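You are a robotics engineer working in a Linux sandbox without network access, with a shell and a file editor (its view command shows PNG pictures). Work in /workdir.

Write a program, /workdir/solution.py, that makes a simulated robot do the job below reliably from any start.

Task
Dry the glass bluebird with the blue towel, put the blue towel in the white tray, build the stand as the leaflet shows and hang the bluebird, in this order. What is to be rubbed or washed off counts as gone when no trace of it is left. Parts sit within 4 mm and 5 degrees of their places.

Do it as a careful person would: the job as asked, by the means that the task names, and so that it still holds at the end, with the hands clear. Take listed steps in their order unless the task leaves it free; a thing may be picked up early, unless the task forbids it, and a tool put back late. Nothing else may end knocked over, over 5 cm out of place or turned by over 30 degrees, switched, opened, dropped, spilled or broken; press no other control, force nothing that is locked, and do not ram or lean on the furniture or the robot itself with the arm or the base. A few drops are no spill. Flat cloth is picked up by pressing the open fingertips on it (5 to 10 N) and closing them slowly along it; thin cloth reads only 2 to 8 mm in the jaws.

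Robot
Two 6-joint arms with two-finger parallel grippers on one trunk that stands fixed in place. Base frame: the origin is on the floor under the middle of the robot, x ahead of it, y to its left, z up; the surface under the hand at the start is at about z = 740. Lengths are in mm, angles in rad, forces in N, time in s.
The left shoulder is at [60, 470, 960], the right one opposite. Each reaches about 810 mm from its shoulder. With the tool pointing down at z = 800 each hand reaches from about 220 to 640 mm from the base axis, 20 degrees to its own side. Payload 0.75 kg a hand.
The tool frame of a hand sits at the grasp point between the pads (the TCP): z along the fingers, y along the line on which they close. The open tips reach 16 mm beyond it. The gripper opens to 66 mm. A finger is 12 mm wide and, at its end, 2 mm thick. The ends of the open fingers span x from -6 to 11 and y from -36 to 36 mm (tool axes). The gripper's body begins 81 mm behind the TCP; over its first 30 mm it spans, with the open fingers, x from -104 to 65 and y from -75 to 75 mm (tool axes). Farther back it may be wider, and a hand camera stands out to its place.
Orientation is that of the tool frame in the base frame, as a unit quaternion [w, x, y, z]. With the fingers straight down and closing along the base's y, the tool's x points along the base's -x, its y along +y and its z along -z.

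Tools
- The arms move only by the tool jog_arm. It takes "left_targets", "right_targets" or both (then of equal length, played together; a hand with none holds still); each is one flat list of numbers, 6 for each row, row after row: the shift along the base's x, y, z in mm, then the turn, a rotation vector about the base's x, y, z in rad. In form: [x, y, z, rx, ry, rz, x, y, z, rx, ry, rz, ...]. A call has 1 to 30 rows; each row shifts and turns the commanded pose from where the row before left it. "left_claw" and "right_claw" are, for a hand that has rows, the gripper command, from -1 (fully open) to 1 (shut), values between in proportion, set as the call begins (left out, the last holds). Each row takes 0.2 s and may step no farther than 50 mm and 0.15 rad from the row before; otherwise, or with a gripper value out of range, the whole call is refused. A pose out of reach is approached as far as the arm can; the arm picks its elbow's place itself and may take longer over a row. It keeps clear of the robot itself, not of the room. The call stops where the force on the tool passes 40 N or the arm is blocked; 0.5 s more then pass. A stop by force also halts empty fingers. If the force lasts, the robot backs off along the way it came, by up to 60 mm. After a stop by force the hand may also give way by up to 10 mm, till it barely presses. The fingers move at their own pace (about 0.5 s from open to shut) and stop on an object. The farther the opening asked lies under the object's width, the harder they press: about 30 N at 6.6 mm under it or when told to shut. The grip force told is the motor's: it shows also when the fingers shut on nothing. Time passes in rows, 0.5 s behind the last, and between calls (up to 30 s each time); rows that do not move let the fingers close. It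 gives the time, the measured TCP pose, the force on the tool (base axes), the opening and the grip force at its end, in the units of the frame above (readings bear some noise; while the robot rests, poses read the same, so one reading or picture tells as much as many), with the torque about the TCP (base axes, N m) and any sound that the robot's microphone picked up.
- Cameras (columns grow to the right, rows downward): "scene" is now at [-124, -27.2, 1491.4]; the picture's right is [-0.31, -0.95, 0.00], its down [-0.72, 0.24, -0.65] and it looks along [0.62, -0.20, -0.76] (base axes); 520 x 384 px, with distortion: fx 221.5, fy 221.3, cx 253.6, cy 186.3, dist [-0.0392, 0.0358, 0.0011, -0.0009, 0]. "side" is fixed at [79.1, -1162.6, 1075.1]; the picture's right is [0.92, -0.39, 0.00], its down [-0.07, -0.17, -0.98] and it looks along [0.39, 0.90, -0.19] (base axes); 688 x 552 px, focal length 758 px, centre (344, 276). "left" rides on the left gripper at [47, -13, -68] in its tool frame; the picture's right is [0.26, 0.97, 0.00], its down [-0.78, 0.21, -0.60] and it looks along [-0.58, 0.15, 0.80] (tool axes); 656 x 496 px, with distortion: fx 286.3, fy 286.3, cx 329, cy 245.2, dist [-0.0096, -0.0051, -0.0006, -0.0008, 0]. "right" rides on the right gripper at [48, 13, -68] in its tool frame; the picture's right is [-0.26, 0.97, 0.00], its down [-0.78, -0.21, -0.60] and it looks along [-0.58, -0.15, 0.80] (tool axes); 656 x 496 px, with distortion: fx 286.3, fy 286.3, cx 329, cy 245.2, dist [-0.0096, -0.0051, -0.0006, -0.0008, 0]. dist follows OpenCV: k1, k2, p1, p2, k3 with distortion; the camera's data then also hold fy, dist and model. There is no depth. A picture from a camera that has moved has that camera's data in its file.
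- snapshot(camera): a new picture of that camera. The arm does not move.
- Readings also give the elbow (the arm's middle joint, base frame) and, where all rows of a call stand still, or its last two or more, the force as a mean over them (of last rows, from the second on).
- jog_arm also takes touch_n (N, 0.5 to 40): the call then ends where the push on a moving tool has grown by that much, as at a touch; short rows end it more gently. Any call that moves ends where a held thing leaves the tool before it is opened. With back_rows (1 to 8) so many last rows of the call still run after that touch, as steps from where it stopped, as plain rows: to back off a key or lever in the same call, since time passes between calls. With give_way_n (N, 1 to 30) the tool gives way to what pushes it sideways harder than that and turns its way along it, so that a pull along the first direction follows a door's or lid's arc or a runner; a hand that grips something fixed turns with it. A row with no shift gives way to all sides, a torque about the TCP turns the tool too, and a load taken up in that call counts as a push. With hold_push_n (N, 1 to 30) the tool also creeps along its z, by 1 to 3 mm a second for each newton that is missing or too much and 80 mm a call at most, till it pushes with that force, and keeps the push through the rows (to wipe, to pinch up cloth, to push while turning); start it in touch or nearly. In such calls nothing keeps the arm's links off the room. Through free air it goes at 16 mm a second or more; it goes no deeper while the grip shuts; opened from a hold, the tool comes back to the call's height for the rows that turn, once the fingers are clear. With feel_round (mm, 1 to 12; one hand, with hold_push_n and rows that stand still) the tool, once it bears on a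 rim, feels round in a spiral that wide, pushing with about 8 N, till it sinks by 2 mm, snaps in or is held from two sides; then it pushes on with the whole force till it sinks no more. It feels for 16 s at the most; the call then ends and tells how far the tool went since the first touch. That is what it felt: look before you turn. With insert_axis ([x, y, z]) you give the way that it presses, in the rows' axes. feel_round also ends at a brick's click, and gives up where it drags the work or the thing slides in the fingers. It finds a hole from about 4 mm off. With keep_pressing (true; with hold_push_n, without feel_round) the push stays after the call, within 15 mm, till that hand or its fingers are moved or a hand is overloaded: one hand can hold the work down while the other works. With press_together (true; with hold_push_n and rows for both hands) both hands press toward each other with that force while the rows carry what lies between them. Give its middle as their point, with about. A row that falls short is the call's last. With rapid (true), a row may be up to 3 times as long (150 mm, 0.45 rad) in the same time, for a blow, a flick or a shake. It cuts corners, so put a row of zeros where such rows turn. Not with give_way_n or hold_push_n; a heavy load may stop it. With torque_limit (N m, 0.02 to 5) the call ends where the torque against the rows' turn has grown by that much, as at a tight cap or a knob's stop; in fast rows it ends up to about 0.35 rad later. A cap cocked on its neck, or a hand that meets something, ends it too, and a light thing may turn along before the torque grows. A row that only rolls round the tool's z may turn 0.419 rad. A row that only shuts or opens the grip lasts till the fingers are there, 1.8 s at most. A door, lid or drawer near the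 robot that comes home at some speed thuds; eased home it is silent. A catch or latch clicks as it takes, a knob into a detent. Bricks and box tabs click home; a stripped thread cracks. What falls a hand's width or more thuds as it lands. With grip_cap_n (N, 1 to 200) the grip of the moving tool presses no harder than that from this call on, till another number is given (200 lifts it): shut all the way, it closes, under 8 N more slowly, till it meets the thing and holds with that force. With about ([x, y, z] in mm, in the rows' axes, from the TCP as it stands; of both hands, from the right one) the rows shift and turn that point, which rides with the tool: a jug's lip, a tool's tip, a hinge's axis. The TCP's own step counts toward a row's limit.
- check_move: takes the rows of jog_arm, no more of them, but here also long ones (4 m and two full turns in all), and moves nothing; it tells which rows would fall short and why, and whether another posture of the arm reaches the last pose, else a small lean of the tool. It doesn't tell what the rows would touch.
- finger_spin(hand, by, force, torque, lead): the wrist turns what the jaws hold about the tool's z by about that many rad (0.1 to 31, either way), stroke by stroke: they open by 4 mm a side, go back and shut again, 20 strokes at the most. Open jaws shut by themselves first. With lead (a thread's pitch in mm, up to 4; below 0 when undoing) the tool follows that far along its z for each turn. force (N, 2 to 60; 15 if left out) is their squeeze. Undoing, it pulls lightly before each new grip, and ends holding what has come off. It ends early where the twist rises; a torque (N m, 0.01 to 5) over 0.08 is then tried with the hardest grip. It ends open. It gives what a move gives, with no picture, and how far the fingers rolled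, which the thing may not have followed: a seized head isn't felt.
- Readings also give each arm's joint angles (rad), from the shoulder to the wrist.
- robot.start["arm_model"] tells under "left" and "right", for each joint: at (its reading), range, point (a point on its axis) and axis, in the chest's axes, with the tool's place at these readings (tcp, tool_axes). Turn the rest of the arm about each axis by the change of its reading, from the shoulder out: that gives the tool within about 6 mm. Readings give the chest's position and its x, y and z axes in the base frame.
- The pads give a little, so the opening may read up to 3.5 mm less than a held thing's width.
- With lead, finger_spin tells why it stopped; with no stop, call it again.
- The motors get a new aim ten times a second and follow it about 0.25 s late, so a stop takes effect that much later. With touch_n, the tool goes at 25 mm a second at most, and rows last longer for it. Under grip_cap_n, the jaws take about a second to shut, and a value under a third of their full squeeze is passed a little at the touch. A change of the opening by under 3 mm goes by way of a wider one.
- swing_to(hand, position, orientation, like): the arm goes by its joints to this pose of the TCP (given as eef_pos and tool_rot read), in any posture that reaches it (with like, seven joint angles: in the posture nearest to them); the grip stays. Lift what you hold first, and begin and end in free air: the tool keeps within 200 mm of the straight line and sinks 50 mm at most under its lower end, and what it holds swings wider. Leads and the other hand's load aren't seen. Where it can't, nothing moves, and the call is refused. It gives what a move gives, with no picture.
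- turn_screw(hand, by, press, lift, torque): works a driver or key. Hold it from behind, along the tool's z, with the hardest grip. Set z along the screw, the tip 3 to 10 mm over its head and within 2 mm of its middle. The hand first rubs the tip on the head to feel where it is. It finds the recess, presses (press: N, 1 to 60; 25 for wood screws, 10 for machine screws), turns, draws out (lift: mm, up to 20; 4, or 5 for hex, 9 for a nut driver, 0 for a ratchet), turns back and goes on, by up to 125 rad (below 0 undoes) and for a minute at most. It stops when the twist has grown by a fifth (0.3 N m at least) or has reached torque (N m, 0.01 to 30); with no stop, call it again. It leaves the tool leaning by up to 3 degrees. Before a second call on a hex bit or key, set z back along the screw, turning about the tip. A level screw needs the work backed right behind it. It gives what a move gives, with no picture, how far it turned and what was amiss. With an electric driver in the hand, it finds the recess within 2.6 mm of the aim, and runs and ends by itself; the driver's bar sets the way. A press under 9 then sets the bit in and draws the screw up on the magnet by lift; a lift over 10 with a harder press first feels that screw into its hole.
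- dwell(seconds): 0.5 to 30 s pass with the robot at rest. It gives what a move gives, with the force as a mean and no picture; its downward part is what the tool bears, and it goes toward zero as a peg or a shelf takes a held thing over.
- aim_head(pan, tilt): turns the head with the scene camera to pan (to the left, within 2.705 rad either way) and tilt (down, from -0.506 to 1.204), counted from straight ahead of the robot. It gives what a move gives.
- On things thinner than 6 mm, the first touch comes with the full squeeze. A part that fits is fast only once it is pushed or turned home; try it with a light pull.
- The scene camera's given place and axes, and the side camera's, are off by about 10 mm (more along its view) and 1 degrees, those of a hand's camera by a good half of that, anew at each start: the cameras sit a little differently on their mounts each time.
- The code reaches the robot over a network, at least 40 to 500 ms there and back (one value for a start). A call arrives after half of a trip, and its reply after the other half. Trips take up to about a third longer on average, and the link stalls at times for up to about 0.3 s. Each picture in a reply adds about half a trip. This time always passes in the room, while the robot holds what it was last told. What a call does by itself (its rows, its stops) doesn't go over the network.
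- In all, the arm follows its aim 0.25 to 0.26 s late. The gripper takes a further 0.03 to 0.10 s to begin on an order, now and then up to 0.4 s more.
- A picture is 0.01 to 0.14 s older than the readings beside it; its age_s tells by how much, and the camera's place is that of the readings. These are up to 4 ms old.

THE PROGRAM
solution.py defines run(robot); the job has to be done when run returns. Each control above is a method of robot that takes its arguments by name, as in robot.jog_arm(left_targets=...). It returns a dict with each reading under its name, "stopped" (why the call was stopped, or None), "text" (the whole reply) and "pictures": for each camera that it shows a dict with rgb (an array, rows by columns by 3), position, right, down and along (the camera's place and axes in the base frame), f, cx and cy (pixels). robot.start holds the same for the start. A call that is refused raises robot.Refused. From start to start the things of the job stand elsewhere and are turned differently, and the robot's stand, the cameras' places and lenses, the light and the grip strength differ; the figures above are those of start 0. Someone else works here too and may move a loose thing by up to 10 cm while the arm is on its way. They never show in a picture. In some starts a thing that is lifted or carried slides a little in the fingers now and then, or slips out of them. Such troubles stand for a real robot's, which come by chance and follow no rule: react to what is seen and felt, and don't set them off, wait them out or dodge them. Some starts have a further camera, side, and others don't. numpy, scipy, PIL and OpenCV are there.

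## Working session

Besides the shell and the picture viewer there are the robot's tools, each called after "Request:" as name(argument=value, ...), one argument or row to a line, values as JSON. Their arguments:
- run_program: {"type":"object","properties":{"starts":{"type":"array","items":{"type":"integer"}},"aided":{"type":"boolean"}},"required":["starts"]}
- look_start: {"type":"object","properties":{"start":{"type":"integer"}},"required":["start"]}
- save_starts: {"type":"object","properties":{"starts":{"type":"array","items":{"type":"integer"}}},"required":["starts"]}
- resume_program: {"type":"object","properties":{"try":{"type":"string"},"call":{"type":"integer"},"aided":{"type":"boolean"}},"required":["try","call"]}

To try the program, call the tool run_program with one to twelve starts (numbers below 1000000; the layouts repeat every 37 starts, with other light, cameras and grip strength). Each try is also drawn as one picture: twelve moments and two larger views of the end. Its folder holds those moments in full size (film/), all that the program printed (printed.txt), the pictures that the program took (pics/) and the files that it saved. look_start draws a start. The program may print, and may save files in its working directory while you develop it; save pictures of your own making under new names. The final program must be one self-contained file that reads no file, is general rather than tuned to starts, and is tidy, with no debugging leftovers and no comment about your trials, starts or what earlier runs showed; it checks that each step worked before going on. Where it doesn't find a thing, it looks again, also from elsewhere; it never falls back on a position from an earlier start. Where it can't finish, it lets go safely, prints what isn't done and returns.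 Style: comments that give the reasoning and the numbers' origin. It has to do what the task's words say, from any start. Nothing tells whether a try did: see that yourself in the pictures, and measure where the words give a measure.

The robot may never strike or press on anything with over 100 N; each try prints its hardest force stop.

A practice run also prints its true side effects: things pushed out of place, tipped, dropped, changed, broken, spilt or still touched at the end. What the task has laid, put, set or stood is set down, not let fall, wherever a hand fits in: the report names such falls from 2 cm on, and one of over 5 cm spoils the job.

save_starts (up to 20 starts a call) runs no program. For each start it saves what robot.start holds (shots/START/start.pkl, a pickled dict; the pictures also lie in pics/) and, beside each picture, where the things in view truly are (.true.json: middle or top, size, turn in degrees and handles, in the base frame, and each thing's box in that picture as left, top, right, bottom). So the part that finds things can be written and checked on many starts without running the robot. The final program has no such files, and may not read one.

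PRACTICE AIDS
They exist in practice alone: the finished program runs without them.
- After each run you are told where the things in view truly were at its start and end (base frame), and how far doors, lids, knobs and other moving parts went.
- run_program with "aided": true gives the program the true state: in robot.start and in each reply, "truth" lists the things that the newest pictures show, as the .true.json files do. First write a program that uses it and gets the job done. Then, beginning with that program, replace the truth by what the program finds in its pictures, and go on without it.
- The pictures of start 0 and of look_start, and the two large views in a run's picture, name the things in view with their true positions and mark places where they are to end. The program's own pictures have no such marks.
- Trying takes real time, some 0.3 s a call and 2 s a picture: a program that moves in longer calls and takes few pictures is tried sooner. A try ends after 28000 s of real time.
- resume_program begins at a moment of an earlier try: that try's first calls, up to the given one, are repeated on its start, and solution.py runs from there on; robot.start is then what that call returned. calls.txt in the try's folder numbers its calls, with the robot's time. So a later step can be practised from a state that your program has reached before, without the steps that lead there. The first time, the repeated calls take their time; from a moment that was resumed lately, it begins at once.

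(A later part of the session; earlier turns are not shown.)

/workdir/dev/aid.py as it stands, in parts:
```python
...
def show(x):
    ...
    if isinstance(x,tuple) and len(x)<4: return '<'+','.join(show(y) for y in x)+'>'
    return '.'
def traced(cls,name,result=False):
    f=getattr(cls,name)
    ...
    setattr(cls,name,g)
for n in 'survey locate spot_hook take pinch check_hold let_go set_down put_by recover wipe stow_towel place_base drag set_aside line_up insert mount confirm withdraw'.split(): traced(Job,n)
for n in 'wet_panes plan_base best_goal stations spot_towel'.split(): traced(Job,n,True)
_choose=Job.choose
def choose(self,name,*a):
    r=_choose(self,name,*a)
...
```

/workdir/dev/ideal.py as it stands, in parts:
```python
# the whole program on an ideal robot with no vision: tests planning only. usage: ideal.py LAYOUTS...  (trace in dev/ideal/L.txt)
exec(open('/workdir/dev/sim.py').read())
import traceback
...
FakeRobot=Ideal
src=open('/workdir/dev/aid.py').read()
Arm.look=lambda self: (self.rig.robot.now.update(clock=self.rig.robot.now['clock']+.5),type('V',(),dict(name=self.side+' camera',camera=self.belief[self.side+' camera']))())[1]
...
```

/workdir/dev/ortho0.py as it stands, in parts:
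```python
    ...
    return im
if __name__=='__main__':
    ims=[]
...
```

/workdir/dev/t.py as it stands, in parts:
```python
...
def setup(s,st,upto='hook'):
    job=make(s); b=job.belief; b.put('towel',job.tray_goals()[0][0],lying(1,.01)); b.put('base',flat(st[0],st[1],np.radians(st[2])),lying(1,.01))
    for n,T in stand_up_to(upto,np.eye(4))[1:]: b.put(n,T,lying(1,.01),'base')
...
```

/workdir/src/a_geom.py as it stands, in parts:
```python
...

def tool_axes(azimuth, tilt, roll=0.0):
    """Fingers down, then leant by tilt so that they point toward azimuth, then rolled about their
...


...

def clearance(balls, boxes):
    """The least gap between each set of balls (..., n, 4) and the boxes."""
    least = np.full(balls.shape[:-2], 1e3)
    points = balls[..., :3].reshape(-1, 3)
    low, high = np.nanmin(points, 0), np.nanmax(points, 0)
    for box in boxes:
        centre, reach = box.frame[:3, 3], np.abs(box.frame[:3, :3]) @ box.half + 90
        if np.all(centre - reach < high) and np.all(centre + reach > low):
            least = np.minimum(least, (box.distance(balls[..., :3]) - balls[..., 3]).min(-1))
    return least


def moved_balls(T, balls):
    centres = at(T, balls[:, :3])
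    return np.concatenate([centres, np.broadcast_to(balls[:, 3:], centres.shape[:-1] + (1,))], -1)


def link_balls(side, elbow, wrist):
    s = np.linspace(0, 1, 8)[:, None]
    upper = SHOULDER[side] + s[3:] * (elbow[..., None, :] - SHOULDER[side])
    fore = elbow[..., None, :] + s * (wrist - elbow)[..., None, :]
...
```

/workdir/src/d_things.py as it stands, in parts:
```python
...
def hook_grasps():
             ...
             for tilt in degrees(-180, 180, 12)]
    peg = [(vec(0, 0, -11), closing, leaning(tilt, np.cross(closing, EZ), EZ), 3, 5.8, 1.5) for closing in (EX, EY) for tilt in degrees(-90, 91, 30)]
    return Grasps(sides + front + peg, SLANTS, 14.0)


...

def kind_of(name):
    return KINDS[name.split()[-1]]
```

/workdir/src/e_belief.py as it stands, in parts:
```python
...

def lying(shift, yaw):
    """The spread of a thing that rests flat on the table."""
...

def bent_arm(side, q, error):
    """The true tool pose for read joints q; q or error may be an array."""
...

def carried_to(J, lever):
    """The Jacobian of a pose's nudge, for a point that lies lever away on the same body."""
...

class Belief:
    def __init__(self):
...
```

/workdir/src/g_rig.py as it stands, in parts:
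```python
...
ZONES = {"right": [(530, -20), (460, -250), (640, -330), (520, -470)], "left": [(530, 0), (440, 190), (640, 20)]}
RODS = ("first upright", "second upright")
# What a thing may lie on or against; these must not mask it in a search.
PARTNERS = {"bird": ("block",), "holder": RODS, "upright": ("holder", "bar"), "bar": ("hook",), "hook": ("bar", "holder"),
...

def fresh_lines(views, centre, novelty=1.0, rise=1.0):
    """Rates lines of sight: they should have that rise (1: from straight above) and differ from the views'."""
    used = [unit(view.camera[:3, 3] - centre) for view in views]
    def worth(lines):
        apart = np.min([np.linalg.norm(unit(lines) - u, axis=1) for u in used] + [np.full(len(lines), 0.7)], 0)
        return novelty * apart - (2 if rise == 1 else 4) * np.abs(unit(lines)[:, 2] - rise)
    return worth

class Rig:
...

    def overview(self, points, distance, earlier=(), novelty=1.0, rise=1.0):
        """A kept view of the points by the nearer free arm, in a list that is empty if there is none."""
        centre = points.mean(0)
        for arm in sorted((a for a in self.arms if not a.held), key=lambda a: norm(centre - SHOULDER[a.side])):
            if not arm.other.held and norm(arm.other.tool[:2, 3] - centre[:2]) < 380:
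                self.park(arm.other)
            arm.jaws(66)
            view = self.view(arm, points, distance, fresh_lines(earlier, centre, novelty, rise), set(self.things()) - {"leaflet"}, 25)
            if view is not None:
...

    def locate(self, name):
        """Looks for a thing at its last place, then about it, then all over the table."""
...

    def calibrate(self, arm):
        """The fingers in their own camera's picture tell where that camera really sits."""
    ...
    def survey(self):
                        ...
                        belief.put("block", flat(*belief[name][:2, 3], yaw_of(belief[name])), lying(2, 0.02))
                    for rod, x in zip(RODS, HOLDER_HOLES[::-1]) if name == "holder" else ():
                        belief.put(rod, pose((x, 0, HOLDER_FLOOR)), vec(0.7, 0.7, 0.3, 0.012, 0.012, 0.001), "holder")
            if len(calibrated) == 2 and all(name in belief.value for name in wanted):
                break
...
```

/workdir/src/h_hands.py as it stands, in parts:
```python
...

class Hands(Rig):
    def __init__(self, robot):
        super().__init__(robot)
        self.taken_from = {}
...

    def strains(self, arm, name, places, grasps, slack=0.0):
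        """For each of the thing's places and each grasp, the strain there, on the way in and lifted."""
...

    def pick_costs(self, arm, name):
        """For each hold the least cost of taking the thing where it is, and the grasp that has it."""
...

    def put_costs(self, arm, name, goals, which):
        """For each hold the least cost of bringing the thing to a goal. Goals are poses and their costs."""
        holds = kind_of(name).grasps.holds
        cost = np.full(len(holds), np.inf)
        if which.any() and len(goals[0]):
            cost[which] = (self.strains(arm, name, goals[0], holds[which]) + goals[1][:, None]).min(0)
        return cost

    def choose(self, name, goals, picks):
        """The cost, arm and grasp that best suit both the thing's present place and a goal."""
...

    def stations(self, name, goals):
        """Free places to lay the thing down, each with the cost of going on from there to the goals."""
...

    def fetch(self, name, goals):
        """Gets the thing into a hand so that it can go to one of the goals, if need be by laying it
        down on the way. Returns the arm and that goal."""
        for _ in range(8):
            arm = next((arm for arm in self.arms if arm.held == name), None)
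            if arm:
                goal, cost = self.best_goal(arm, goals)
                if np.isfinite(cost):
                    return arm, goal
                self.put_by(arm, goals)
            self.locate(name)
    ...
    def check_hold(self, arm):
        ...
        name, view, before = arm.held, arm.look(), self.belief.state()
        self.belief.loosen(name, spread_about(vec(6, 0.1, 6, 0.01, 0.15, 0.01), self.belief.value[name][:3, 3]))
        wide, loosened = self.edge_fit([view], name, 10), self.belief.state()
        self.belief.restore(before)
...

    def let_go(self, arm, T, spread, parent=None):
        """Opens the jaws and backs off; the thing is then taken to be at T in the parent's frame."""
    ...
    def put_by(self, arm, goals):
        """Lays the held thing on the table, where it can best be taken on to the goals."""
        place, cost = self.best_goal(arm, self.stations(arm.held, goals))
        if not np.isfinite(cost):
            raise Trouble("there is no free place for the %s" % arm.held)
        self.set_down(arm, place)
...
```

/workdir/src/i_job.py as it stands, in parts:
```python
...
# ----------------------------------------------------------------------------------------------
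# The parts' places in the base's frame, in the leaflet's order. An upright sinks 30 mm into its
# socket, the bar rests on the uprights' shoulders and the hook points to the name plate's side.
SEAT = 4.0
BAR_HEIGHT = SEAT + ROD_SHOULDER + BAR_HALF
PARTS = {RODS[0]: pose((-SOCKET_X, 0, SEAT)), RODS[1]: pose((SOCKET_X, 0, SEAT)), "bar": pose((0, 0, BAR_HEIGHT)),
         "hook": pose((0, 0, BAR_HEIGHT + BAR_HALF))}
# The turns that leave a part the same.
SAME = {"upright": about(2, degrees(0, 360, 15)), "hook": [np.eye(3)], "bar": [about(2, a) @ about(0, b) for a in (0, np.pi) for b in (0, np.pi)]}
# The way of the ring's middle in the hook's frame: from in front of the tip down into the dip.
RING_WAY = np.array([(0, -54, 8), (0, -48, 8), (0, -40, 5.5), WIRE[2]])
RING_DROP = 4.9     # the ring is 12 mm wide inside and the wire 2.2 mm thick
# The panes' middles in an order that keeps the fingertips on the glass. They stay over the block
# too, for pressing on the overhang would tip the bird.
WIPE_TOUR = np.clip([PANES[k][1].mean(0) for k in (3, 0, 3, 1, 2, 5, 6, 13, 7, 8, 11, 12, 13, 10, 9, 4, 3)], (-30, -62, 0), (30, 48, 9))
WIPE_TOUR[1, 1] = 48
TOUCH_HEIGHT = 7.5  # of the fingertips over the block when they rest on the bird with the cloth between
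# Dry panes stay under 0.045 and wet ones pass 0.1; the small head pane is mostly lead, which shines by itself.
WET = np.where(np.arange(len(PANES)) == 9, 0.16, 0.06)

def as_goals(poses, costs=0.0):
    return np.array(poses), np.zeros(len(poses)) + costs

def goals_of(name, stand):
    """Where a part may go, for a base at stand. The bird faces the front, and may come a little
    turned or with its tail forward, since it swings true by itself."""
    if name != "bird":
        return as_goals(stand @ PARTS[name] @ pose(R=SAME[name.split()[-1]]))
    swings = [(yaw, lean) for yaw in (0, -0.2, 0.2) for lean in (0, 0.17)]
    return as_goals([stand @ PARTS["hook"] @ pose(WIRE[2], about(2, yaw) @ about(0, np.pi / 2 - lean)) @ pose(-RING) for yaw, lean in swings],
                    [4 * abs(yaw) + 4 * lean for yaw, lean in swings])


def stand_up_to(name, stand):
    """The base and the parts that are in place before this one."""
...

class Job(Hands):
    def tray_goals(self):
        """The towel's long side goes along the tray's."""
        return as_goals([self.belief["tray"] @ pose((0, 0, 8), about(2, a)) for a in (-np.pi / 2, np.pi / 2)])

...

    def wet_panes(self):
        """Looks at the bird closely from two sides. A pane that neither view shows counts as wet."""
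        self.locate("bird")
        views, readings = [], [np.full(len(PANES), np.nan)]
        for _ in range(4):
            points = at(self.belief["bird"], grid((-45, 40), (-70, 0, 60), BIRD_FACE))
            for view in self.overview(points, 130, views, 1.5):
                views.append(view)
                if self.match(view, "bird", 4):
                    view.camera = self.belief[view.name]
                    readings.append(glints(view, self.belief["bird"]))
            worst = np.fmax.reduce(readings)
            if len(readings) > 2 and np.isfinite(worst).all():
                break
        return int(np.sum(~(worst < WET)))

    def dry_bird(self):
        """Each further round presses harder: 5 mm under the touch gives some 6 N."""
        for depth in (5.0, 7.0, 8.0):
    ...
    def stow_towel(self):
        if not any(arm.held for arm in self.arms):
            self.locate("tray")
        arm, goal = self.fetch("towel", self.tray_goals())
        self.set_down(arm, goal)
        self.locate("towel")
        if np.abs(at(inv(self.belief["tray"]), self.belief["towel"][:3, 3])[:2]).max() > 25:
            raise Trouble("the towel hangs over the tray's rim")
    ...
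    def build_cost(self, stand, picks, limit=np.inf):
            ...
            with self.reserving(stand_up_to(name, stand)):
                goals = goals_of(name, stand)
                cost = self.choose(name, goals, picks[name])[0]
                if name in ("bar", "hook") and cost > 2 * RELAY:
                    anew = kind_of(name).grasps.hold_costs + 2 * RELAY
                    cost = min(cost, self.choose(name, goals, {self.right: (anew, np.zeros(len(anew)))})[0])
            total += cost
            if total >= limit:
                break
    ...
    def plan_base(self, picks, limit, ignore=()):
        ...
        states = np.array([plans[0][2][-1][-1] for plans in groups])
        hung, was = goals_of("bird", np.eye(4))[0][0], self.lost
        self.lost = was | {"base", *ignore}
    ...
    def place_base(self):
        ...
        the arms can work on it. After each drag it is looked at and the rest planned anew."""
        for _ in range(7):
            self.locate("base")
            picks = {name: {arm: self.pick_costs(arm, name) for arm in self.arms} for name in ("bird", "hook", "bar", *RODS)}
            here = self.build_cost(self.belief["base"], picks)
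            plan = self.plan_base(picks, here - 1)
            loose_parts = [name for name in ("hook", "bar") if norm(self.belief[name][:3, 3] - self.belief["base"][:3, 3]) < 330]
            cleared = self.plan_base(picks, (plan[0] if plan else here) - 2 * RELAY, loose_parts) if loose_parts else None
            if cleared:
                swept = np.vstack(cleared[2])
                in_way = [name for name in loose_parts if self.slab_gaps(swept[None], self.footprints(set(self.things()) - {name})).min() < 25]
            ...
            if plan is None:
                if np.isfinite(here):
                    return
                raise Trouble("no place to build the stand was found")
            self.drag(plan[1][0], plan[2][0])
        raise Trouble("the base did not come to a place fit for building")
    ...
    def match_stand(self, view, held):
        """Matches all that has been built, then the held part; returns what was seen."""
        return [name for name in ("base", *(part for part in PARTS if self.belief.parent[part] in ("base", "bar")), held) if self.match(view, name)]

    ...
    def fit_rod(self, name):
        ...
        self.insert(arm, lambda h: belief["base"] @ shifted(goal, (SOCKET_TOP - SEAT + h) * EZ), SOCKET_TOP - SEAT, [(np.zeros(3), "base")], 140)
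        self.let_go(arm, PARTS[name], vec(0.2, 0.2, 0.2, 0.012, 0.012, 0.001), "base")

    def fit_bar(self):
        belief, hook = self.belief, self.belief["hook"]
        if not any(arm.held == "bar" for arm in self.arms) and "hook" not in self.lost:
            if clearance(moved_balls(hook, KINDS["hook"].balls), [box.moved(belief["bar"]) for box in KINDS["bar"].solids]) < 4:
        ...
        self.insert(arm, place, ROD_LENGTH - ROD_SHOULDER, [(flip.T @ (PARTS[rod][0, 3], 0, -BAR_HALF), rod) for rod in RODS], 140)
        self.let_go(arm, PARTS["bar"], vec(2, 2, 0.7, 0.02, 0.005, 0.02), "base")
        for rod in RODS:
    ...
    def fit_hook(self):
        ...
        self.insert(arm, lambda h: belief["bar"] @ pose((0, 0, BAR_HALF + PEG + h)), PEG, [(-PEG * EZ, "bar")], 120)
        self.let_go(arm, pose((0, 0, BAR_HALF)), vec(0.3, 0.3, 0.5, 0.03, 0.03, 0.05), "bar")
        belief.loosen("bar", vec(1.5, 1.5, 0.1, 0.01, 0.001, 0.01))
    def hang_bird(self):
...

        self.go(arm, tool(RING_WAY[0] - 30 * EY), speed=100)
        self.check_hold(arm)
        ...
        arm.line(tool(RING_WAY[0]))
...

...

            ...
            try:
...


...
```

```bash
cd /workdir && python3 - <<'E'
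def sub(p,a,b):
    s=open(p).read(); assert s.count(a)==1,(p,a,s.count(a)); open(p,'w').write(s.replace(a,b))
def between(p,a,b,new):
    s=open(p).read(); i=s.index(a); j=s.index(b,i); open(p,'w').write(s[:i]+new+s[j:])
H='src/h_hands.py'; J='src/i_job.py'; G='src/g_rig.py'; T='src/d_things.py'
sub(H,'''

class Hands(Rig):''','''

class Goals:
    """Poses that a thing may be brought to, each with a cost; it comes from lead away."""

    def __init__(self, poses, costs=0.0, lead=RISE * EZ):
        self.poses, self.costs, self.lead = np.array(poses), np.zeros(len(poses)) + costs, lead


class Hands(Rig):''')
between(H,'    def strains(self','    def pick_costs','''    def strains(self, arm, name, places, grasps, slack=0.0, lead=RISE * EZ):
        """For each of the thing's places and each grasp, the strain there, backed off and lead away."""
        T, opening = np.asarray(places)[:, None] @ grasps, kind_of(name).grasps.widths.max() + kind_of(name).grasps.play
        cost = arm.strain(T, opening, (name,), slack)
        for other in (T @ BACK, shifted(T, lead)):
            ok = np.isfinite(cost)
            cost[ok] = np.maximum(cost[ok], arm.strain(other[ok], opening, (name,), slack))
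        return cost

''')
between(H,'    def put_costs(self','    def choose','''    def put_costs(self, arm, name, goals, which):
        """For each hold in which, the least cost of bringing the thing to a goal."""
        holds = kind_of(name).grasps.holds
        cost = np.full(len(holds), np.inf)
        if which.any() and len(goals.poses):
            cost[which] = (self.strains(arm, name, goals.poses, holds[which], 0.0, goals.lead) + goals.costs[:, None]).min(0)
        return cost

''')
between(H,'    def stations(self','    def fetch','''    def holder_of(self, name):
        return next((arm for arm in self.arms if arm.held == name), None)

    def free_places(self, name):
        """Places to lay the thing down, and the cost of each. Half of them are chosen to suit the way
        it is held, or can be taken. The draw is fixed, so that a planned place comes up again."""
        kind, n, rng, holder = kind_of(name), 4000, np.random.default_rng(0), self.holder_of(name)
        home, soft = self.taken_from[name] if holder else self.belief[name], name == "towel"
        near = np.linspace(0, 1, n)[:, None] ** 1.5 * rng.normal(size=(n, 3)) * (200, 200, 1 if soft else 6)
        places = pose(np.c_[home[:2, 3] + near[:, :2], np.full(n, TABLE)], about(2, yaw_of(home) + near[:, 2])) @ kind.rests[rng.integers(len(kind.rests), size=n)]
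        corners, luck = at(places, kind.corners)[..., :2], 12 * rng.random(n)
        gaps = np.full(n, -np.inf)
        inside = np.all((corners > self.low - 5) & (corners < np.minimum(self.high + 5, (680, 1e4))), (1, 2))
        if inside.any():
            gaps[inside] = clearance(moved_balls(places[inside], kind.balls), self.obstacles((name, "table")))
        order = np.argsort(luck - np.minimum(gaps, 30))[:800]
        order, suits = order[gaps[order] > (-6 if soft else 8)], []
        for arm in [holder] if holder else self.arms:
            if holder:
                holds = inv(self.belief.value[name])[None]
            else:
                cost = self.pick_costs(arm, name)[0]
                holds = kind.grasps.holds[np.argsort(cost)[:min(10, np.isfinite(cost).sum())]]
            suits.append(np.isfinite(self.strains(arm, name, places[order], holds, 1.5 if holder else 0.0)).any(1))
        half = 30 if soft else 80
        order = np.union1d(order[:half], order[np.any(suits, 0)][:half])
        return places[order], RELAY + 8 / (gaps[order] + 10)

    def relay(self, name, costs):
        """costs(arm, holds wanted) is what each hold costs at one end of the thing's way. Returns
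        the free places with their costs from that end, and the holds' costs with up to two of these
        places in between."""
        grasps, (places, fees) = kind_of(name).grasps, self.free_places(name)
        steps = {arm: self.strains(arm, name, places, grasps.holds) for arm in self.arms}
        costs = {arm: costs(arm, np.isfinite(steps[arm]).any(0)) for arm in self.arms}
        for _ in range(2):
            value = fees + np.min([(steps[arm] + costs[arm]).min(1) for arm in self.arms], 0)
            costs = {arm: np.minimum(costs[arm], grasps.hold_costs + (steps[arm] + value[:, None]).min(0, initial=np.inf)) for arm in self.arms}
        return Goals(places[np.isfinite(value)], value[np.isfinite(value)]), costs

    def stations(self, name, goals):
        """Free places, each with the cost of going on from there to the goals."""
        return self.relay(name, lambda arm, wanted: kind_of(name).grasps.hold_costs + self.put_costs(arm, name, goals, wanted))[0]

    def best_goal(self, arm, goals):
        """The goal that suits the way the thing is really held, or None."""
        cost = self.strains(arm, arm.held, goals.poses.reshape(-1, 4, 4), inv(self.belief.value[arm.held])[None], 1.5, goals.lead)[:, 0] + goals.costs
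        return goals.poses[cost.argmin()] if np.isfinite(cost).any() else None

    def free_hands(self, keep=None):
        for arm in self.arms:
            if arm.held and arm.held != keep:
                self.put_by(arm, Goals([self.taken_from[arm.held]]))

''')
sub(H,'''        for _ in range(8):
            arm = next((arm for arm in self.arms if arm.held == name), None)
            if arm:
                goal, cost = self.best_goal(arm, goals)
                if np.isfinite(cost):
                    return arm, goal
''','''        self.free_hands(name)
        for _ in range(8):
            arm = self.holder_of(name)
            if arm:
                goal = self.best_goal(arm, goals)
                if goal is not None:
                    return arm, goal
''')
sub(H,'''        place, cost = self.best_goal(arm, self.stations(arm.held, goals))
        if not np.isfinite(cost):
''','''        place = self.best_goal(arm, self.stations(arm.held, goals))
        if place is None:
''')
sub(H,'''vec(6, 0.1, 6, 0.01, 0.15, 0.01), self.belief.value[name][:3, 3]))
        wide, loosened = self.edge_fit([view], name, 10)''','''vec(9, 0.1, 9, 0.01, 0.15, 0.01), self.belief.value[name][:3, 3]))
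        wide, loosened = self.edge_fit([view], name, 16)''')
sub(H,'''    def let_go(self, arm, T, spread, parent=None):''','''    def let_go(self, arm, T, spread, parent=None):''')

# seats
sub(T,'''def kind_of(name):''','''# The parts' places in the base's frame, in the leaflet's order. An upright sinks 30 mm into its
# socket, the bar rests on the uprights' shoulders and the hook points to the name plate's side.
RODS = ("first upright", "second upright")
SEAT = 4.0
BAR_HEIGHT = SEAT + ROD_SHOULDER + BAR_HALF
PARTS = {RODS[0]: pose((-SOCKET_X, 0, SEAT)), RODS[1]: pose((SOCKET_X, 0, SEAT)), "bar": pose((0, 0, BAR_HEIGHT)),
         "hook": pose((0, 0, BAR_HEIGHT + BAR_HALF))}
RING_DROP = 4.9     # the ring is 12 mm wide inside and the wire 2.2 mm thick
# How things sit in one another: the pose, its spread (from the play in the joint) and the parent.
SEATS = {**{rod: (PARTS[rod], vec(0.2, 0.2, 0.2, 0.012, 0.012, 0.001), "base") for rod in RODS},
         "bar": (PARTS["bar"], vec(2, 2, 0.7, 0.02, 0.005, 0.02), "base"),
         "hook": (pose((0, 0, BAR_HALF)), vec(0.3, 0.3, 0.5, 0.03, 0.03, 0.05), "bar"),
         "bird": (pose(WIRE[2] - RING_DROP * EZ, about(0, np.pi / 2)) @ pose(-RING), spread_about(vec(1.5, 1.5, 1, 0.08, 0.08, 0.2), -RING[1] * EZ), "hook")}
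STORED = {rod: (pose((x, 0, HOLDER_FLOOR)), vec(0.7, 0.7, 0.3, 0.012, 0.012, 0.001), "holder") for rod, x in zip(RODS, HOLDER_HOLES[::-1])}


def kind_of(name):''')
# spreads move to the geometry part
B='src/e_belief.py'; s=open(B).read()
i=s.index('def lying('); j=s.index('def bent_arm'); k=s.index('def carried_to'); l=s.index('class Belief')
spreads=s[i:j]; carried=s[k:l]; open(B,'w').write(s[:i]+s[j:k]+s[l:])
sub('src/a_geom.py','def tool_axes(',carried+spreads+'def tool_axes(')
sub(G,'RODS = ("first upright", "second upright")\n','')
sub(G,'''                    for rod, x in zip(RODS, HOLDER_HOLES[::-1]) if name == "holder" else ():
                        belief.put(rod, pose((x, 0, HOLDER_FLOOR)), vec(0.7, 0.7, 0.3, 0.012, 0.012, 0.001), "holder")
''','''                    for rod in RODS if name == "holder" else ():
                        belief.put(rod, *STORED[rod])
''')
between(G,'    def locate(self','    def calibrate','''    def match_all(self, view, name):
        """Matches what the thing stands on or hangs from, from the bottom up, then the thing itself."""
        parent = self.belief.parent[name]
        if parent in KINDS:
            self.match_all(view, parent)
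        return self.match(view, name)

    def seated(self, name):
        """Whether a thing that sits in another is seen there, in up to three views from the side."""
        points, views = at(self.belief[name], kind_of(name).corners[::3]), []
        for _ in range(3):
            views += self.overview(points, 200, views, 2.0, 0.35, self.belief[name][:3, 2] * (name == "bird"))
            if views and self.match_all(views[-1], name):
                return True
        self.lose(name)
        return False

    def locate(self, name):
        """Looks for a thing at its last place, then in a seat that it may have dropped into, then
        about that place, then all over the table."""
        places = [(patch(vec(x, y, TABLE), 130, 180), 380) for zones in ZONES.values() for x, y in zones]
        if name in self.belief.value:
            last = self.belief[name]
            if self.belief.parent[name] and self.seated(name):
                return
            for T, spread, parent in (seats[name] for seats in (STORED, SEATS) if name in seats and name in self.lost):
                if norm(at(self.belief[parent], T[:3, 3]) - last[:3, 3]) < 70:
                    self.belief.put(name, T, spread, parent)
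                    self.lost.discard(name)
                    if self.seated(name):
                        return
            corners = at(last, kind_of(name).corners)
            centre, half = corners.mean(0), np.ptp(corners, axis=0) / 2
            below = vec(*centre[:2], TABLE)
            places.sort(key=lambda place: norm(place[0].mean(0) - below))
            places = [(patch(below, 150, 150), 330)] * 2 + places
            if name not in self.lost:
                places.insert(0, (patch(centre, half[0] + 10, half[1] + 10), 110 + 0.9 * norm(half)))
        views = []
        for k, (points, distance) in enumerate(places):
            views += self.overview(points, distance, views[-2:])
            views = [view for view in views[-4:] if view.number > self.kept - 10]
            if views and self.find(views, name):
                return
            if k and name in self.things():
                self.lose(name)
        raise Trouble("the %s was not found" % name)

''')
sub(G,'''    def overview(self, points, distance, earlier=(), novelty=1.0, rise=1.0):
        """A kept view of the points by the nearer free arm, in a list that is empty if there is none."""
        centre = points.mean(0)
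        for arm in sorted((a for a in self.arms if not a.held), key=lambda a: norm(centre - SHOULDER[a.side])):
''','''    def overview(self, points, distance, earlier=(), novelty=1.0, rise=1.0, front=np.zeros(3)):
        """A kept view of the points by the nearer free arm, in a list that is empty if there is none."""
        centre = points.mean(0)
        for arm in sorted((a for a in self.arms if not a.held), key=lambda a: norm(centre + 200 * front - SHOULDER[a.side])):
''')
sub(G,'fresh_lines(earlier, centre, novelty, rise)','fresh_lines(earlier, centre, novelty, rise, front)')
sub(G,'''def fresh_lines(views, centre, novelty=1.0, rise=1.0):
    """Rates lines of sight: they should have that rise (1: from straight above) and differ from the views'."""''','''def fresh_lines(views, centre, novelty=1.0, rise=1.0, front=np.zeros(3)):
    """Rates lines of sight: they should have that rise (1: from straight above), go toward front
    and differ from those of the views."""''')
sub(G,'''np.abs(unit(lines)[:, 2] - rise)
''','''np.abs(unit(lines)[:, 2] - rise) + 3 * unit(lines) @ front
''')

between(J,"# The parts' places","# The turns that leave",'')
sub(J,'RING_DROP = 4.9     # the ring is 12 mm wide inside and the wire 2.2 mm thick\n','')
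between(J,'def as_goals','def stand_up_to','''def goals_of(name, stand):
    """Where a part may go, for a base at stand. The bird faces the front, and may come a little
    turned or with its tail forward, since it swings true by itself."""
    if name != "bird":
        return Goals(stand @ PARTS[name] @ pose(R=SAME[name.split()[-1]]), 0.0, (60 if name in RODS else 50) * EZ)
    swings = [(yaw, lean) for yaw in (0, -0.2, 0.2) for lean in (0, 0.17)]
    return Goals([stand @ PARTS["hook"] @ pose(WIRE[2], about(2, yaw) @ about(0, np.pi / 2 - lean)) @ pose(-RING) for yaw, lean in swings],
                 [4 * abs(yaw) + 4 * lean for yaw, lean in swings], stand[:3, :3] @ (RING_WAY[0] - WIRE[2]))


''')
sub(J,'RING_WAY = np.array([(0, -54, 8),','RING_WAY = np.array([(0, -84, 8), (0, -54, 8),')
s=open(J).read().replace('as_goals(','Goals('); open(J,'w').write(s)
between(J,'    def wet_panes','    def dry_bird','''    def wet_panes(self):
        """Looks at the bird closely from several sides. A lamp's reflection shows from one side only
        and a bead from all, so the views vote on each pane; one that none shows counts as wet."""
        self.locate("bird")
        views, wet, dry = [], np.zeros(len(PANES)), np.zeros(len(PANES))
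        for _ in range(5):
            points = at(self.belief["bird"], grid((-45, 40), (-70, 0, 60), BIRD_FACE))
            for view in self.overview(points, 130, views, 1.5):
                views.append(view)
                if self.match(view, "bird", 4):
                    view.camera = self.belief[view.name]
                    reading = glints(view, self.belief["bird"])
                    wet, dry = wet + (reading >= WET), dry + (reading < WET)
            if np.all(np.maximum(wet, dry) >= 2):
                break
        return int(np.sum(wet >= dry))

''')
sub(J,'''        if not any(arm.held for arm in self.arms):
            self.locate("tray")
        arm, goal = self.fetch("towel", self.tray_goals())
        self.set_down(arm, goal)
        self.locate("towel")
''','''        self.locate("tray")
        self.set_down(*self.fetch("towel", self.tray_goals()))
        self.locate("tray")
        self.locate("towel")
''')
sub(J,'''                goals = goals_of(name, stand)
                cost = self.choose(name, goals, picks[name])[0]
                if name in ("bar", "hook") and cost > 2 * RELAY:
                    anew = kind_of(name).grasps.hold_costs + 2 * RELAY
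                    cost = min(cost, self.choose(name, goals, {self.right: (anew, np.zeros(len(anew)))})[0])
            total += cost
''','''                total += self.choose(name, goals_of(name, stand), picks[name])[0]
''')
sub(J,'''hung, was = goals_of("bird", np.eye(4))[0][0], self.lost''','''hung, was = goals_of("bird", np.eye(4)).poses[0], self.lost''')
sub(J,'''        for _ in range(7):
            self.locate("base")
            picks = {name: {arm: self.pick_costs(arm, name) for arm in self.arms} for name in ("bird", "hook", "bar", *RODS)}
''','''        for _ in range(7):
            self.locate("base")
            picks = {name: {arm: self.pick_costs(arm, name) for arm in self.arms} for name in ("bird", "hook", "bar", *RODS)}
            for name in ("hook", "bar"):        # these may be laid down on the way and taken anew
                costs = self.relay(name, lambda arm, _: picks[name][arm][0])[1]
                picks[name] = {arm: (costs[arm], picks[name][arm][1]) for arm in self.arms}
''')
sub(J,'''            if cleared:
                swept''','''            if (plan or cleared) and any(arm.held for arm in self.arms):
                self.free_hands()
                continue
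            if cleared:
                swept''')
sub(J,'''                if np.isfinite(here):
                    return
''','''                if np.isfinite(here):
                    self.site = self.belief["base"]
                    return
''')
sub(J,'''class Job(Hands):
''','''class Job(Hands):
    site = np.eye(4)        # where the base has been set ready

''')
sub(J,'''self.let_go(arm, PARTS[name], vec(0.2, 0.2, 0.2, 0.012, 0.012, 0.001), "base")''','self.let_go(arm, *SEATS[name])')
sub(J,'''self.let_go(arm, PARTS["bar"], vec(2, 2, 0.7, 0.02, 0.005, 0.02), "base")''','self.let_go(arm, *SEATS["bar"])')
sub(J,'''self.let_go(arm, pose((0, 0, BAR_HALF)), vec(0.3, 0.3, 0.5, 0.03, 0.03, 0.05), "bar")''','self.let_go(arm, *SEATS["hook"])')
between(J,'''        self.let_go(arm, pose(WIRE[2] - RING_DROP''','''    def attempt''','''        self.let_go(arm, *SEATS["bird"])

    def mounted(self, name):
        return self.belief.parent[name] == SEATS[name][2]

    def mount(self, name):
        if self.holder_of(name):        # a try has failed, perhaps because someone has moved the base
            self.locate("base")
        if name == RODS[0] and norm(self.belief["base"][:3, 3] - self.site[:3, 3]) > 20:
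            self.place_base()
        if name in self.lost:
            self.locate(name)
        if not self.mounted(name):
            {"bar": self.fit_bar, "hook": self.fit_hook, "bird": self.hang_bird}.get(name, lambda: self.fit_rod(name))()
        if not self.seated(name):
            raise Trouble("the %s is not at its place" % name)

''')
sub(J,'''(part for part in PARTS if self.belief.parent[part] in ("base", "bar"))''','''filter(self.mounted, PARTS)''')
sub(J,'''        if not any(arm.held == "bar" for arm in self.arms) and "hook" not in self.lost:''','''        if not self.holder_of("bar") and "hook" not in self.lost:''')
sub(J,'''        self.go(arm, tool(RING_WAY[0] - 30 * EY), speed=100)
        self.check_hold(arm)
        arm.way_back, arm.way_on = [arm.tool], [tool(WIRE[2] - 10 * EZ)]
        arm.line(tool(RING_WAY[0]))
''','''        self.go(arm, tool(RING_WAY[0]), speed=100)
        self.check_hold(arm)
        arm.way_back, arm.way_on = [arm.tool], [tool(WIRE[2] - 10 * EZ)]
        arm.line(tool(RING_WAY[1]))
''')
sub(J,'''        arm.way_back = [tool(p) for p in RING_WAY[::-1]] + arm.way_back
        for p in RING_WAY[1:]:''','''        arm.way_back = [tool(p) for p in RING_WAY[::-1]]
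        for p in RING_WAY[2:]:''')
between(J,'''    def withdraw''','''def run(''','''    def withdraw(self):
        """Lays down whatever is still held and takes both hands clear."""
        for step, *arguments in ((self.free_hands,), (self.park, self.left), (self.park, self.right)):
            try:
                step(*arguments)
            except Trouble as trouble:
                print("Withdrawing:", trouble)


''')
sub(T,'for tilt in degrees(-90, 91, 30)]\n    return Grasps(sides','for tilt in degrees(-96, 97, 12)]\n    return Grasps(sides')
sub('dev/aid.py',"mount confirm withdraw'","mount withdraw'")
sub('dev/aid.py',"'wet_panes plan_base best_goal stations spot_towel'","'wet_panes plan_base best_goal relay spot_towel seated'")
sub('dev/aid.py',"    return '.'\n","    if isinstance(x,Goals): return 'G%d:%.1f'%(len(x.costs),x.costs.min(initial=99))\n    return '.'\n")
E
sed -i 's/job.tray_goals()\[0\]\[0\]/job.tray_goals().poses[0]/' dev/t.py
(python3 dev/ideal.py 18 7 19 > dev/o1.txt 2>&1 &) ; python3 dev/ideal.py 23 27 0; sleep 20; cat dev/o1.txt
```

```text
== layout 23
Trouble: no place to build the stand was found
Trouble: no place to build the stand was found
Trouble: no place to build the stand was found
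   clock 575 cpu 84 takes Ltowel Ltowel Lhook Lbase Rfirst Rsecond Rbar Lhook Lbird stand (412,96;-157)
== layout 27
   clock 509 cpu 46 takes Ltowel Rtowel Rbase Rfirst Rsecond Rbar Rhook Lbird stand (504,-38;-107)
== layout 0
   clock 571 cpu 54 takes Ltowel Rtowel Rbase Rbase Rfirst Rsecond Rbar Rhook Rhook Lbird stand (512,-51;-103)
== layout 18
Trouble: no place to build the stand was found
Trouble: no place to build the stand was found
Trouble: no place to build the stand was found
Trouble: no place to build the stand was found
Trouble: no place to build the stand was found
Not done: set the base ready; fit the first upright; fit the second upright; fit the bar; fit the hook; hang the bluebird.
   clock 232 cpu 75 takes Ltowel Rtowel Rbase stand (420,30;-159)
== layout 7
   clock 539 cpu 60 takes Ltowel Rtowel Rbase Rfirst Rsecond Rbar Rhook Rhook Lbird stand (423,-69;-129)
== layout 19
Trouble: no place to build the stand was found
Trouble: no place to build the stand was found
Trouble: no place to build the stand was found
Trouble: no place to build the stand was found
Trouble: no place to build the stand was found
Not done: set the base ready; fit the first upright; fit the second upright; fit the bar; fit the hook; hang the bluebird.
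   clock 211 cpu 47 takes Ltowel Rtowel Lbase stand (408,26;-118)
```

```bash
cd /workdir && cat > dev/t.py <<'E'
exec(open('/workdir/dev/sim.py').read())
def setup(s,st=None,upto=RODS[0]):
    job=make(s); b=job.belief; b.put('towel',job.tray_goals().poses[0],lying(1,.01))
    if st: b.put('base',flat(st[0],st[1],np.radians(st[2])),lying(1,.01))
    for n,T in stand_up_to(upto,np.eye(4))[1:]: b.put(n,T,lying(1,.01),'base')
    return job,b
if __name__=='__main__':
  for s,st in ((18,(420,30,-159)),(19,(408,26,-118)),(23,None)):
    job,b=setup(s,st); print(s,' '.join(n+sh(b[n]) for n in job.things()),job.low,job.high)
    for name in ('hook','bar'):
        picks={a:job.pick_costs(a,name) for a in job.arms}
        G,c=job.relay(name,lambda a,_:picks[a][0])
        print(name,'free',len(job.free_places(name)[0]),'stations',len(G.costs),[(a.side,int(np.isfinite(picks[a][0]).sum()),round(picks[a][0].min(),1),int(np.isfinite(c[a]).sum())) for a in job.arms])
        print('   choose',job.choose(name,goals_of(name,b['base']),{a:(c[a],picks[a][1]) for a in job.arms})[0])
E
python3 dev/t.py; grep -h -o '"name": "brass hook"[^}]*' shots/{18,55,19,56}/pics/*.true.json | cut -c1-170 | sort -u
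```

```text
18 towel(378,-208;-173) bird(491,220;-90) block(491,220;-90) tray(378,-208;-83) base(420,30;-159) bar(525,-214;-75) hook(506,-232;15) holder(595,-180;-90) leaflet(666,0;-90) first upright(595,-230;-90) second upright(595,-180;-90) [ 283.92 -313.4 ] [633.11 273.  ]
hook free 104 stations 30 [('left', 0, np.float64(inf), 8), ('right', 13, np.float64(2.6), 46)]
   choose inf
bar free 118 stations 97 [('left', 0, np.float64(inf), 47), ('right', 26, np.float64(2.2), 48)]
   choose 3.0622008315149345
19 towel(355,-204;-177) bird(441,270;-90) block(441,270;-90) tray(355,-204;-87) base(408,26;-118) bar(651,-300;-163) hook(646,-302;91) holder(545,-130;-90) leaflet(616,50;-90) first upright(545,-180;-90) second upright(545,-130;-90) [ 258.   -333.96] [739.41 323.  ]
hook free 108 stations 36 [('left', 0, np.float64(inf), 0), ('right', 16, np.float64(4.6), 23)]
   choose inf
bar free 33 stations 25 [('left', 0, np.float64(inf), 0), ('right', 17, np.float64(1.9), 43)]
   choose 2.328920317236568
23 towel(385,-97;177) bird(491,320;-90) block(491,320;-90) tray(385,-97;-93) base(597,96;-98) bar(610,-271;167) hook(436,35;-88) holder(595,-80;-90) leaflet(682,100;-90) first upright(595,-130;-90) second upright(595,-80;-90) [ 297.09 -299.04] [699.49 373.  ]
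hook free 143 stations 113 [('left', 31, np.float64(0.9), 149), ('right', 21, np.float64(1.2), 91)]
   choose 10.318904173161165
bar free 85 stations 82 [('left', 0, np.float64(inf), 0), ('right', 27, np.float64(1.2), 48)]
   choose inf
"name": "brass hook", "centre": [510.0, -250.0, 747.0], "size": [14.0, 50.0, 34.0], "yaw": 15.0, "tilt": 90, "foot_top_z": [740.0, 754.0]
"name": "brass hook", "centre": [510.0, -250.0, 747.0], "size": [14.0, 50.0, 34.0], "yaw": 15.0, "tilt": 90, "foot_top_z": [740.0, 754.0], "box": [265, 212, 289, 239]
"name": "brass hook", "centre": [510.0, -250.0, 747.0], "size": [14.0, 50.0, 34.0], "yaw": 15.0, "tilt": 90, "foot_top_z": [740.0, 754.0], "box": [273, 165, 282, 174]
"name": "brass hook", "centre": [510.0, -250.0, 747.0], "size": [14.0, 50.0, 34.0], "yaw": 15.0, "tilt": 90, "foot_top_z": [740.0, 754.0], "box": [369, 266, 390, 282]
"name": "brass hook", "centre": [664.0, -303.0, 763.0], "size": [14.0, 50.0, 34.0], "yaw": 91.0, "tilt": 90, "foot_top_z": [756.0, 770.0]
"name": "brass hook", "centre": [664.0, -303.0, 763.0], "size": [14.0, 50.0, 34.0], "yaw": 91.0, "tilt": 90, "foot_top_z": [756.0, 770.0], "box": [288, 128, 299, 136]
"name": "brass hook", "centre": [664.0, -303.0, 763.0], "size": [14.0, 50.0, 34.0], "yaw": 91.0, "tilt": 90, "foot_top_z": [756.0, 770.0], "box": [526, 386, 553, 404]grep: shots/55/pics/*.true.json: No such file or directory
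grep: shots/56/pics/*.true.json: No such file or directory
```

```bash
cd /workdir && cat > dev/t2.py <<'E'
__name__='x'; exec(open('/workdir/dev/t.py').read())
job,b=setup(18,(420,30,-159)); name='hook'; G=KINDS[name].grasps
def lab(i):
    if i<60: return 's%d%s'%(-180+12*(i//2),'ab'[i%2])
    if i<120: return 'f%d%s'%(-180+12*((i-60)//2),'ab'[i%2])
    return 'p%s%d%s'%('xy'[(i-120)//34],-96+12*((i-120)%34//2),'ab'[i%2])
picks={a:job.pick_costs(a,name) for a in job.arms}
S,c=job.relay(name,lambda a,_:picks[a][0])
for a in job.arms:
    print(a.side,'pick',*[lab(i) for i in np.flatnonzero(np.isfinite(picks[a][0]))])
    print(a.side,'relayed',*[lab(i) for i in np.flatnonzero(np.isfinite(c[a]))])
    pc=job.put_costs(a,name,goals_of(name,b['base']),np.ones(len(G.holds),bool))
    print(a.side,'put',*[lab(i) for i in np.flatnonzero(np.isfinite(pc))])
a=job.right
for k,R in enumerate(HOOK_RESTS):
    P=np.array([flat(400,-420,y)@R for y in degrees(0,360,15)])
    job.lost={'tray','towel','bar'}; job.low[1]=-700
    st=job.strains(a,name,P,G.holds)
    print('rest',k,*[lab(i) for i in np.flatnonzero(np.isfinite(st).any(0))])
E
python3 dev/t2.py
```

```text
left pick
left relayed f60a f60b f72a f72b f120a f120b f132a f132b
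left put s12a s12b s24a s24b s36a s36b s48a s48b s60a s60b s72a s72b s84a s84b s96a s96b s108a s120a f-96a f-96b f-84a f-84b f-72a f-72b f-60a f-60b f-48a f-48b f-36a f-36b px-96a px-96b px-84a px-84b px-72a px-60a py-96a py-96b py-84a py-84b
right pick f84b f96a f96b f108a f108b f120a f120b py60a py72a py72b py84a py84b py96b
right relayed s132a s144a s144b s156a s156b f48a f48b f60a f60b f72a f72b f84a f84b f96a f96b f108a f108b f120a f120b f132a f132b f144a f144b f156a f156b px-60a px-48a px-36a px-36b px-24a px-24b px-12b py24a py24b py36a py36b py48a py48b py60a py60b py72a py72b py84a py84b py96a py96b
right put s-120a s-108a s-108b s-96a s-96b s-84a s-84b s-72a s-72b s-60a s-60b s-48a s-48b f-96a f-96b f-84a f-84b f-72a f-72b f-60a f-60b f-48a f-48b f-36a f-36b f-24a px72a px72b px84a px84b px96a px96b py-96a py-96b py-84a py-84b
rest 0 s-84a s-72a s-72b s-60a s-60b s-48a s-48b s-36a s-36b s-24a s-24b s-12a s-12b s0a s0b s12a s12b s24b f-48a f-48b f-36a f-36b f-24a f-24b f-12a f-12b f0a f0b f12a f12b f24a f24b f36a f36b f48a f48b f60a px96a
rest 1 f48a f48b f60a f60b f72a f72b f84a f84b f96a f96b f108a f108b f120a f120b f132a f132b py48a py48b py60a py60b py72a py72b py84a py84b py96a py96b
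rest 2 f-132a f-132b f-120a f-120b f-108a f-108b f-96a f-96b f-84a f-84b f-72a f-72b f-60a f-60b f-48a f-48b py-96a py-96b py-84a py-84b py-72a py-72b py-60a py-60b py-48a py-48b
rest 3 s48a s48b s60a s60b s72a s72b s84a s84b s96a s96b s108a s108b s120a s120b s132a s132b px-96a px-96b px-84a px-84b px-72a px-72b px-60a px-60b px-48a px-48b
rest 4 s-180a s-180b s-168a s-168b s-156a s-156b s-144a s-144b s-132b s132a s144a s144b s156a s156b s168a s168b f-180a f-180b f-168a f-168b f-156a f-156b f-144a f-144b f-132a f132b f144a f144b f156a f156b f168a f168b px-60a px-48a px-48b px-36a px-36b px-24a px-24b px-12a px-12b px0a px0b px12a px12b px24a px24b px36a px36b px48a px48b px60b py-60a py-48a py-48b py-36a py-36b py-24a py-24b py-12a py-12b py0a py0b py12a py12b py24a py24b py36a py36b py48a py48b py60b
```

```bash
cd /workdir && cat > dev/ed.py <<'E'
def sub(p,a,b):
    s=open(p).read(); assert s.count(a)==1,(p,a,s.count(a)); open(p,'w').write(s.replace(a,b))
def between(p,a,b,new):
    s=open(p).read(); i=s.index(a); j=s.index(b,i); open(p,'w').write(s[:i]+new+s[j:])
A='src/a_geom.py'; V='src/c_vision.py'; M='src/d_models.py'; T='src/d_things.py'; S='src/d_things_search.py'; B='src/e_belief.py'; F='src/f_arm.py'; G='src/g_rig.py'; H='src/h_hands.py'; J='src/i_job.py'
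E
python3 - <<'E'
exec(open('dev/ed.py').read())
between(A,'def clearance','def moved_balls','''def clearance(balls, boxes):
    """The least gap, up to 70 mm, between each set of balls (..., n, 4) and the boxes. To save time
    the balls are taken in sixes, and each six is first tested as one large ball."""
    n = balls.shape[-2]
    sixes = balls.reshape(-1, n, 4)[:, np.minimum(np.arange(n + -n % 6), n - 1)].reshape(-1, (n + 5) // 6, 6, 4).astype(np.float32)
    middle = sixes[..., :3].mean(2)
    size = (np.linalg.norm(sixes[..., :3] - middle[:, :, None], axis=-1) + sixes[..., 3]).max(2)
    low, high = (middle - size[..., None]).min(1), (middle + size[..., None]).max(1)
    least = np.full(len(sixes), 70.0)
    for box in boxes:
        centre, reach = box.frame[:3, 3], np.abs(box.frame[:3, :3]) @ box.half
        sets = np.flatnonzero(np.maximum(low - centre - reach, centre - reach - high).max(1) < least)
        if len(sets):
            i, j = np.nonzero(box.distance(middle[sets]) - size[sets] < least[sets, None])
            near = sixes[sets[i], j]
            np.minimum.at(least, sets[i], (box.distance(near[..., :3]) - near[..., 3]).min(-1))
    return least.reshape(balls.shape[:-2])


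''')
sub(H,'half = 30 if soft else 80','half = {"towel": 30, "hook": 350}.get(name, 100)      # the hook has many ways to lie')
sub(H,'order = np.argsort(luck - np.minimum(gaps, 30))[:800]','order = np.argsort(luck - np.minimum(gaps, 30))[:1000]')
sub(H,'kind_of(name), 4000,','kind_of(name), 6000,')
E
time python3 dev/t.py;  python3 - <<'E'
import cProfile,pstats
__name__='x'; exec(open('/workdir/dev/t.py').read())
job,b=setup(18,(420,30,-159))
picks={a:job.pick_costs(a,'hook') for a in job.arms}
cProfile.run("job.relay('hook',lambda a,_:picks[a][0])",'/tmp/p'); pstats.Stats('/tmp/p').sort_stats('tottime').print_stats(10)
E
```

```text
18 towel(378,-208;-173) bird(491,220;-90) block(491,220;-90) tray(378,-208;-83) base(420,30;-159) bar(525,-214;-75) hook(506,-232;15) holder(595,-180;-90) leaflet(666,0;-90) first upright(595,-230;-90) second upright(595,-180;-90) [ 283.92 -313.4 ] [633.11 273.  ]
hook free 360 stations 32 [('left', 0, np.float64(inf), 27), ('right', 13, np.float64(2.6), 55)]
   choose inf
bar free 140 stations 122 [('left', 0, np.float64(inf), 46), ('right', 26, np.float64(2.2), 48)]
   choose 3.1769597148538704
19 towel(355,-204;-177) bird(441,270;-90) block(441,270;-90) tray(355,-204;-87) base(408,26;-118) bar(651,-300;-163) hook(646,-302;91) holder(545,-130;-90) leaflet(616,50;-90) first upright(545,-180;-90) second upright(545,-130;-90) [ 258.   -333.96] [739.41 323.  ]
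hook free 375 stations 77 [('left', 0, np.float64(inf), 2), ('right', 16, np.float64(4.6), 55)]
   choose 13.793731705258308
bar free 43 stations 39 [('left', 0, np.float64(inf), 2), ('right', 17, np.float64(1.9), 47)]
   choose 2.417889082432094
23 towel(385,-97;177) bird(491,320;-90) block(491,320;-90) tray(385,-97;-93) base(597,96;-98) bar(610,-271;167) hook(436,35;-88) holder(595,-80;-90) leaflet(682,100;-90) first upright(595,-130;-90) second upright(595,-80;-90) [ 297.09 -299.04] [699.49 373.  ]
hook free 491 stations 397 [('left', 31, np.float64(0.9), 149), ('right', 21, np.float64(1.2), 125)]
   choose 10.293423351967965
bar free 108 stations 106 [('left', 0, np.float64(inf), 48), ('right', 27, np.float64(1.2), 48)]
   choose inf
Tue Dec 22 23:29:38 2026    /tmp/p

         47258 function calls (47206 primitive calls) in 1.197 seconds

   Ordered by: internal time
   List reduced from 182 to 10 due to restriction <10>

   ncalls  tottime  percall  cumtime  percall filename:lineno(function)
     3716    0.545    0.000    0.545    0.000 {method 'reduce' of 'numpy.ufunc' objects}
       25    0.201    0.008    0.958    0.038 SRC:236(clearance)
     1064    0.180    0.000    0.616    0.001 SRC:208(distance)
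       18    0.040    0.002    0.060    0.003 SRC:154(inverse)
       14    0.028    0.002    0.028    0.002 SRC:77(at)
       18    0.020    0.001    1.080    0.060 SRC:1357(strain)
      109    0.019    0.000    0.020    0.000 SRC:50(about)
        6    0.016    0.003    1.105    0.184 SRC:1846(strains)
       13    0.012    0.001    0.038    0.003 SRC:255(moved_balls)


real	0m8.864s
user	0m8.747s
sys	0m0.204s
```

```bash
cd /workdir && cat > dev/t2.py <<'E'
exec(open('/workdir/dev/dv.py').read())
ims=[]
for r in sys.argv[1:]:
    L=load('/workdir/runs/%s/log.pkl'%r); S=[l for l in L if l['name']=='survey' and l['side']=='right']; fin=[l for l in L if l['name']!='survey'][0]
    vs=[]
    for l in S:
        v,b=relog(l,fin)
        if l['opening']>60: vs.append(v)
    cells=np.mgrid[200:850:4,-800:100:4,TABLE:TABLE+1].T[0]
    sights=[Sight(v,[]) for v in vs]; tr=[s.trust(cells) for s in sights]
    tot=0;w=1e-3
    for s,t in zip(sights,tr):
        c,seen=s.read(cells,s.view.rgb); tot=tot+c*t*seen[...,None]; w=w+t*seen[...,None]
    im=np.clip(tot/w*130,0,255).astype(np.uint8)[...,::-1]
    ims.append(cv2.resize(np.ascontiguousarray(im.transpose(1,0,2)[::-1,::-1]),None,fx=2,fy=2))
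mont(ims,3)
E
sed -i 's/c\*t\*seen\[...,None\]; w=w+t\*seen\[...,None\]/c*(t*seen)[...,None]; w=w+(t*seen)[...,None]/' dev/t2.py
python3 dev/t2.py 016_start38 016_start41 016_start49 016_start54 015_start39 015_start44 015_start56 015_start63 015_start70
```

```text
(no output)
```

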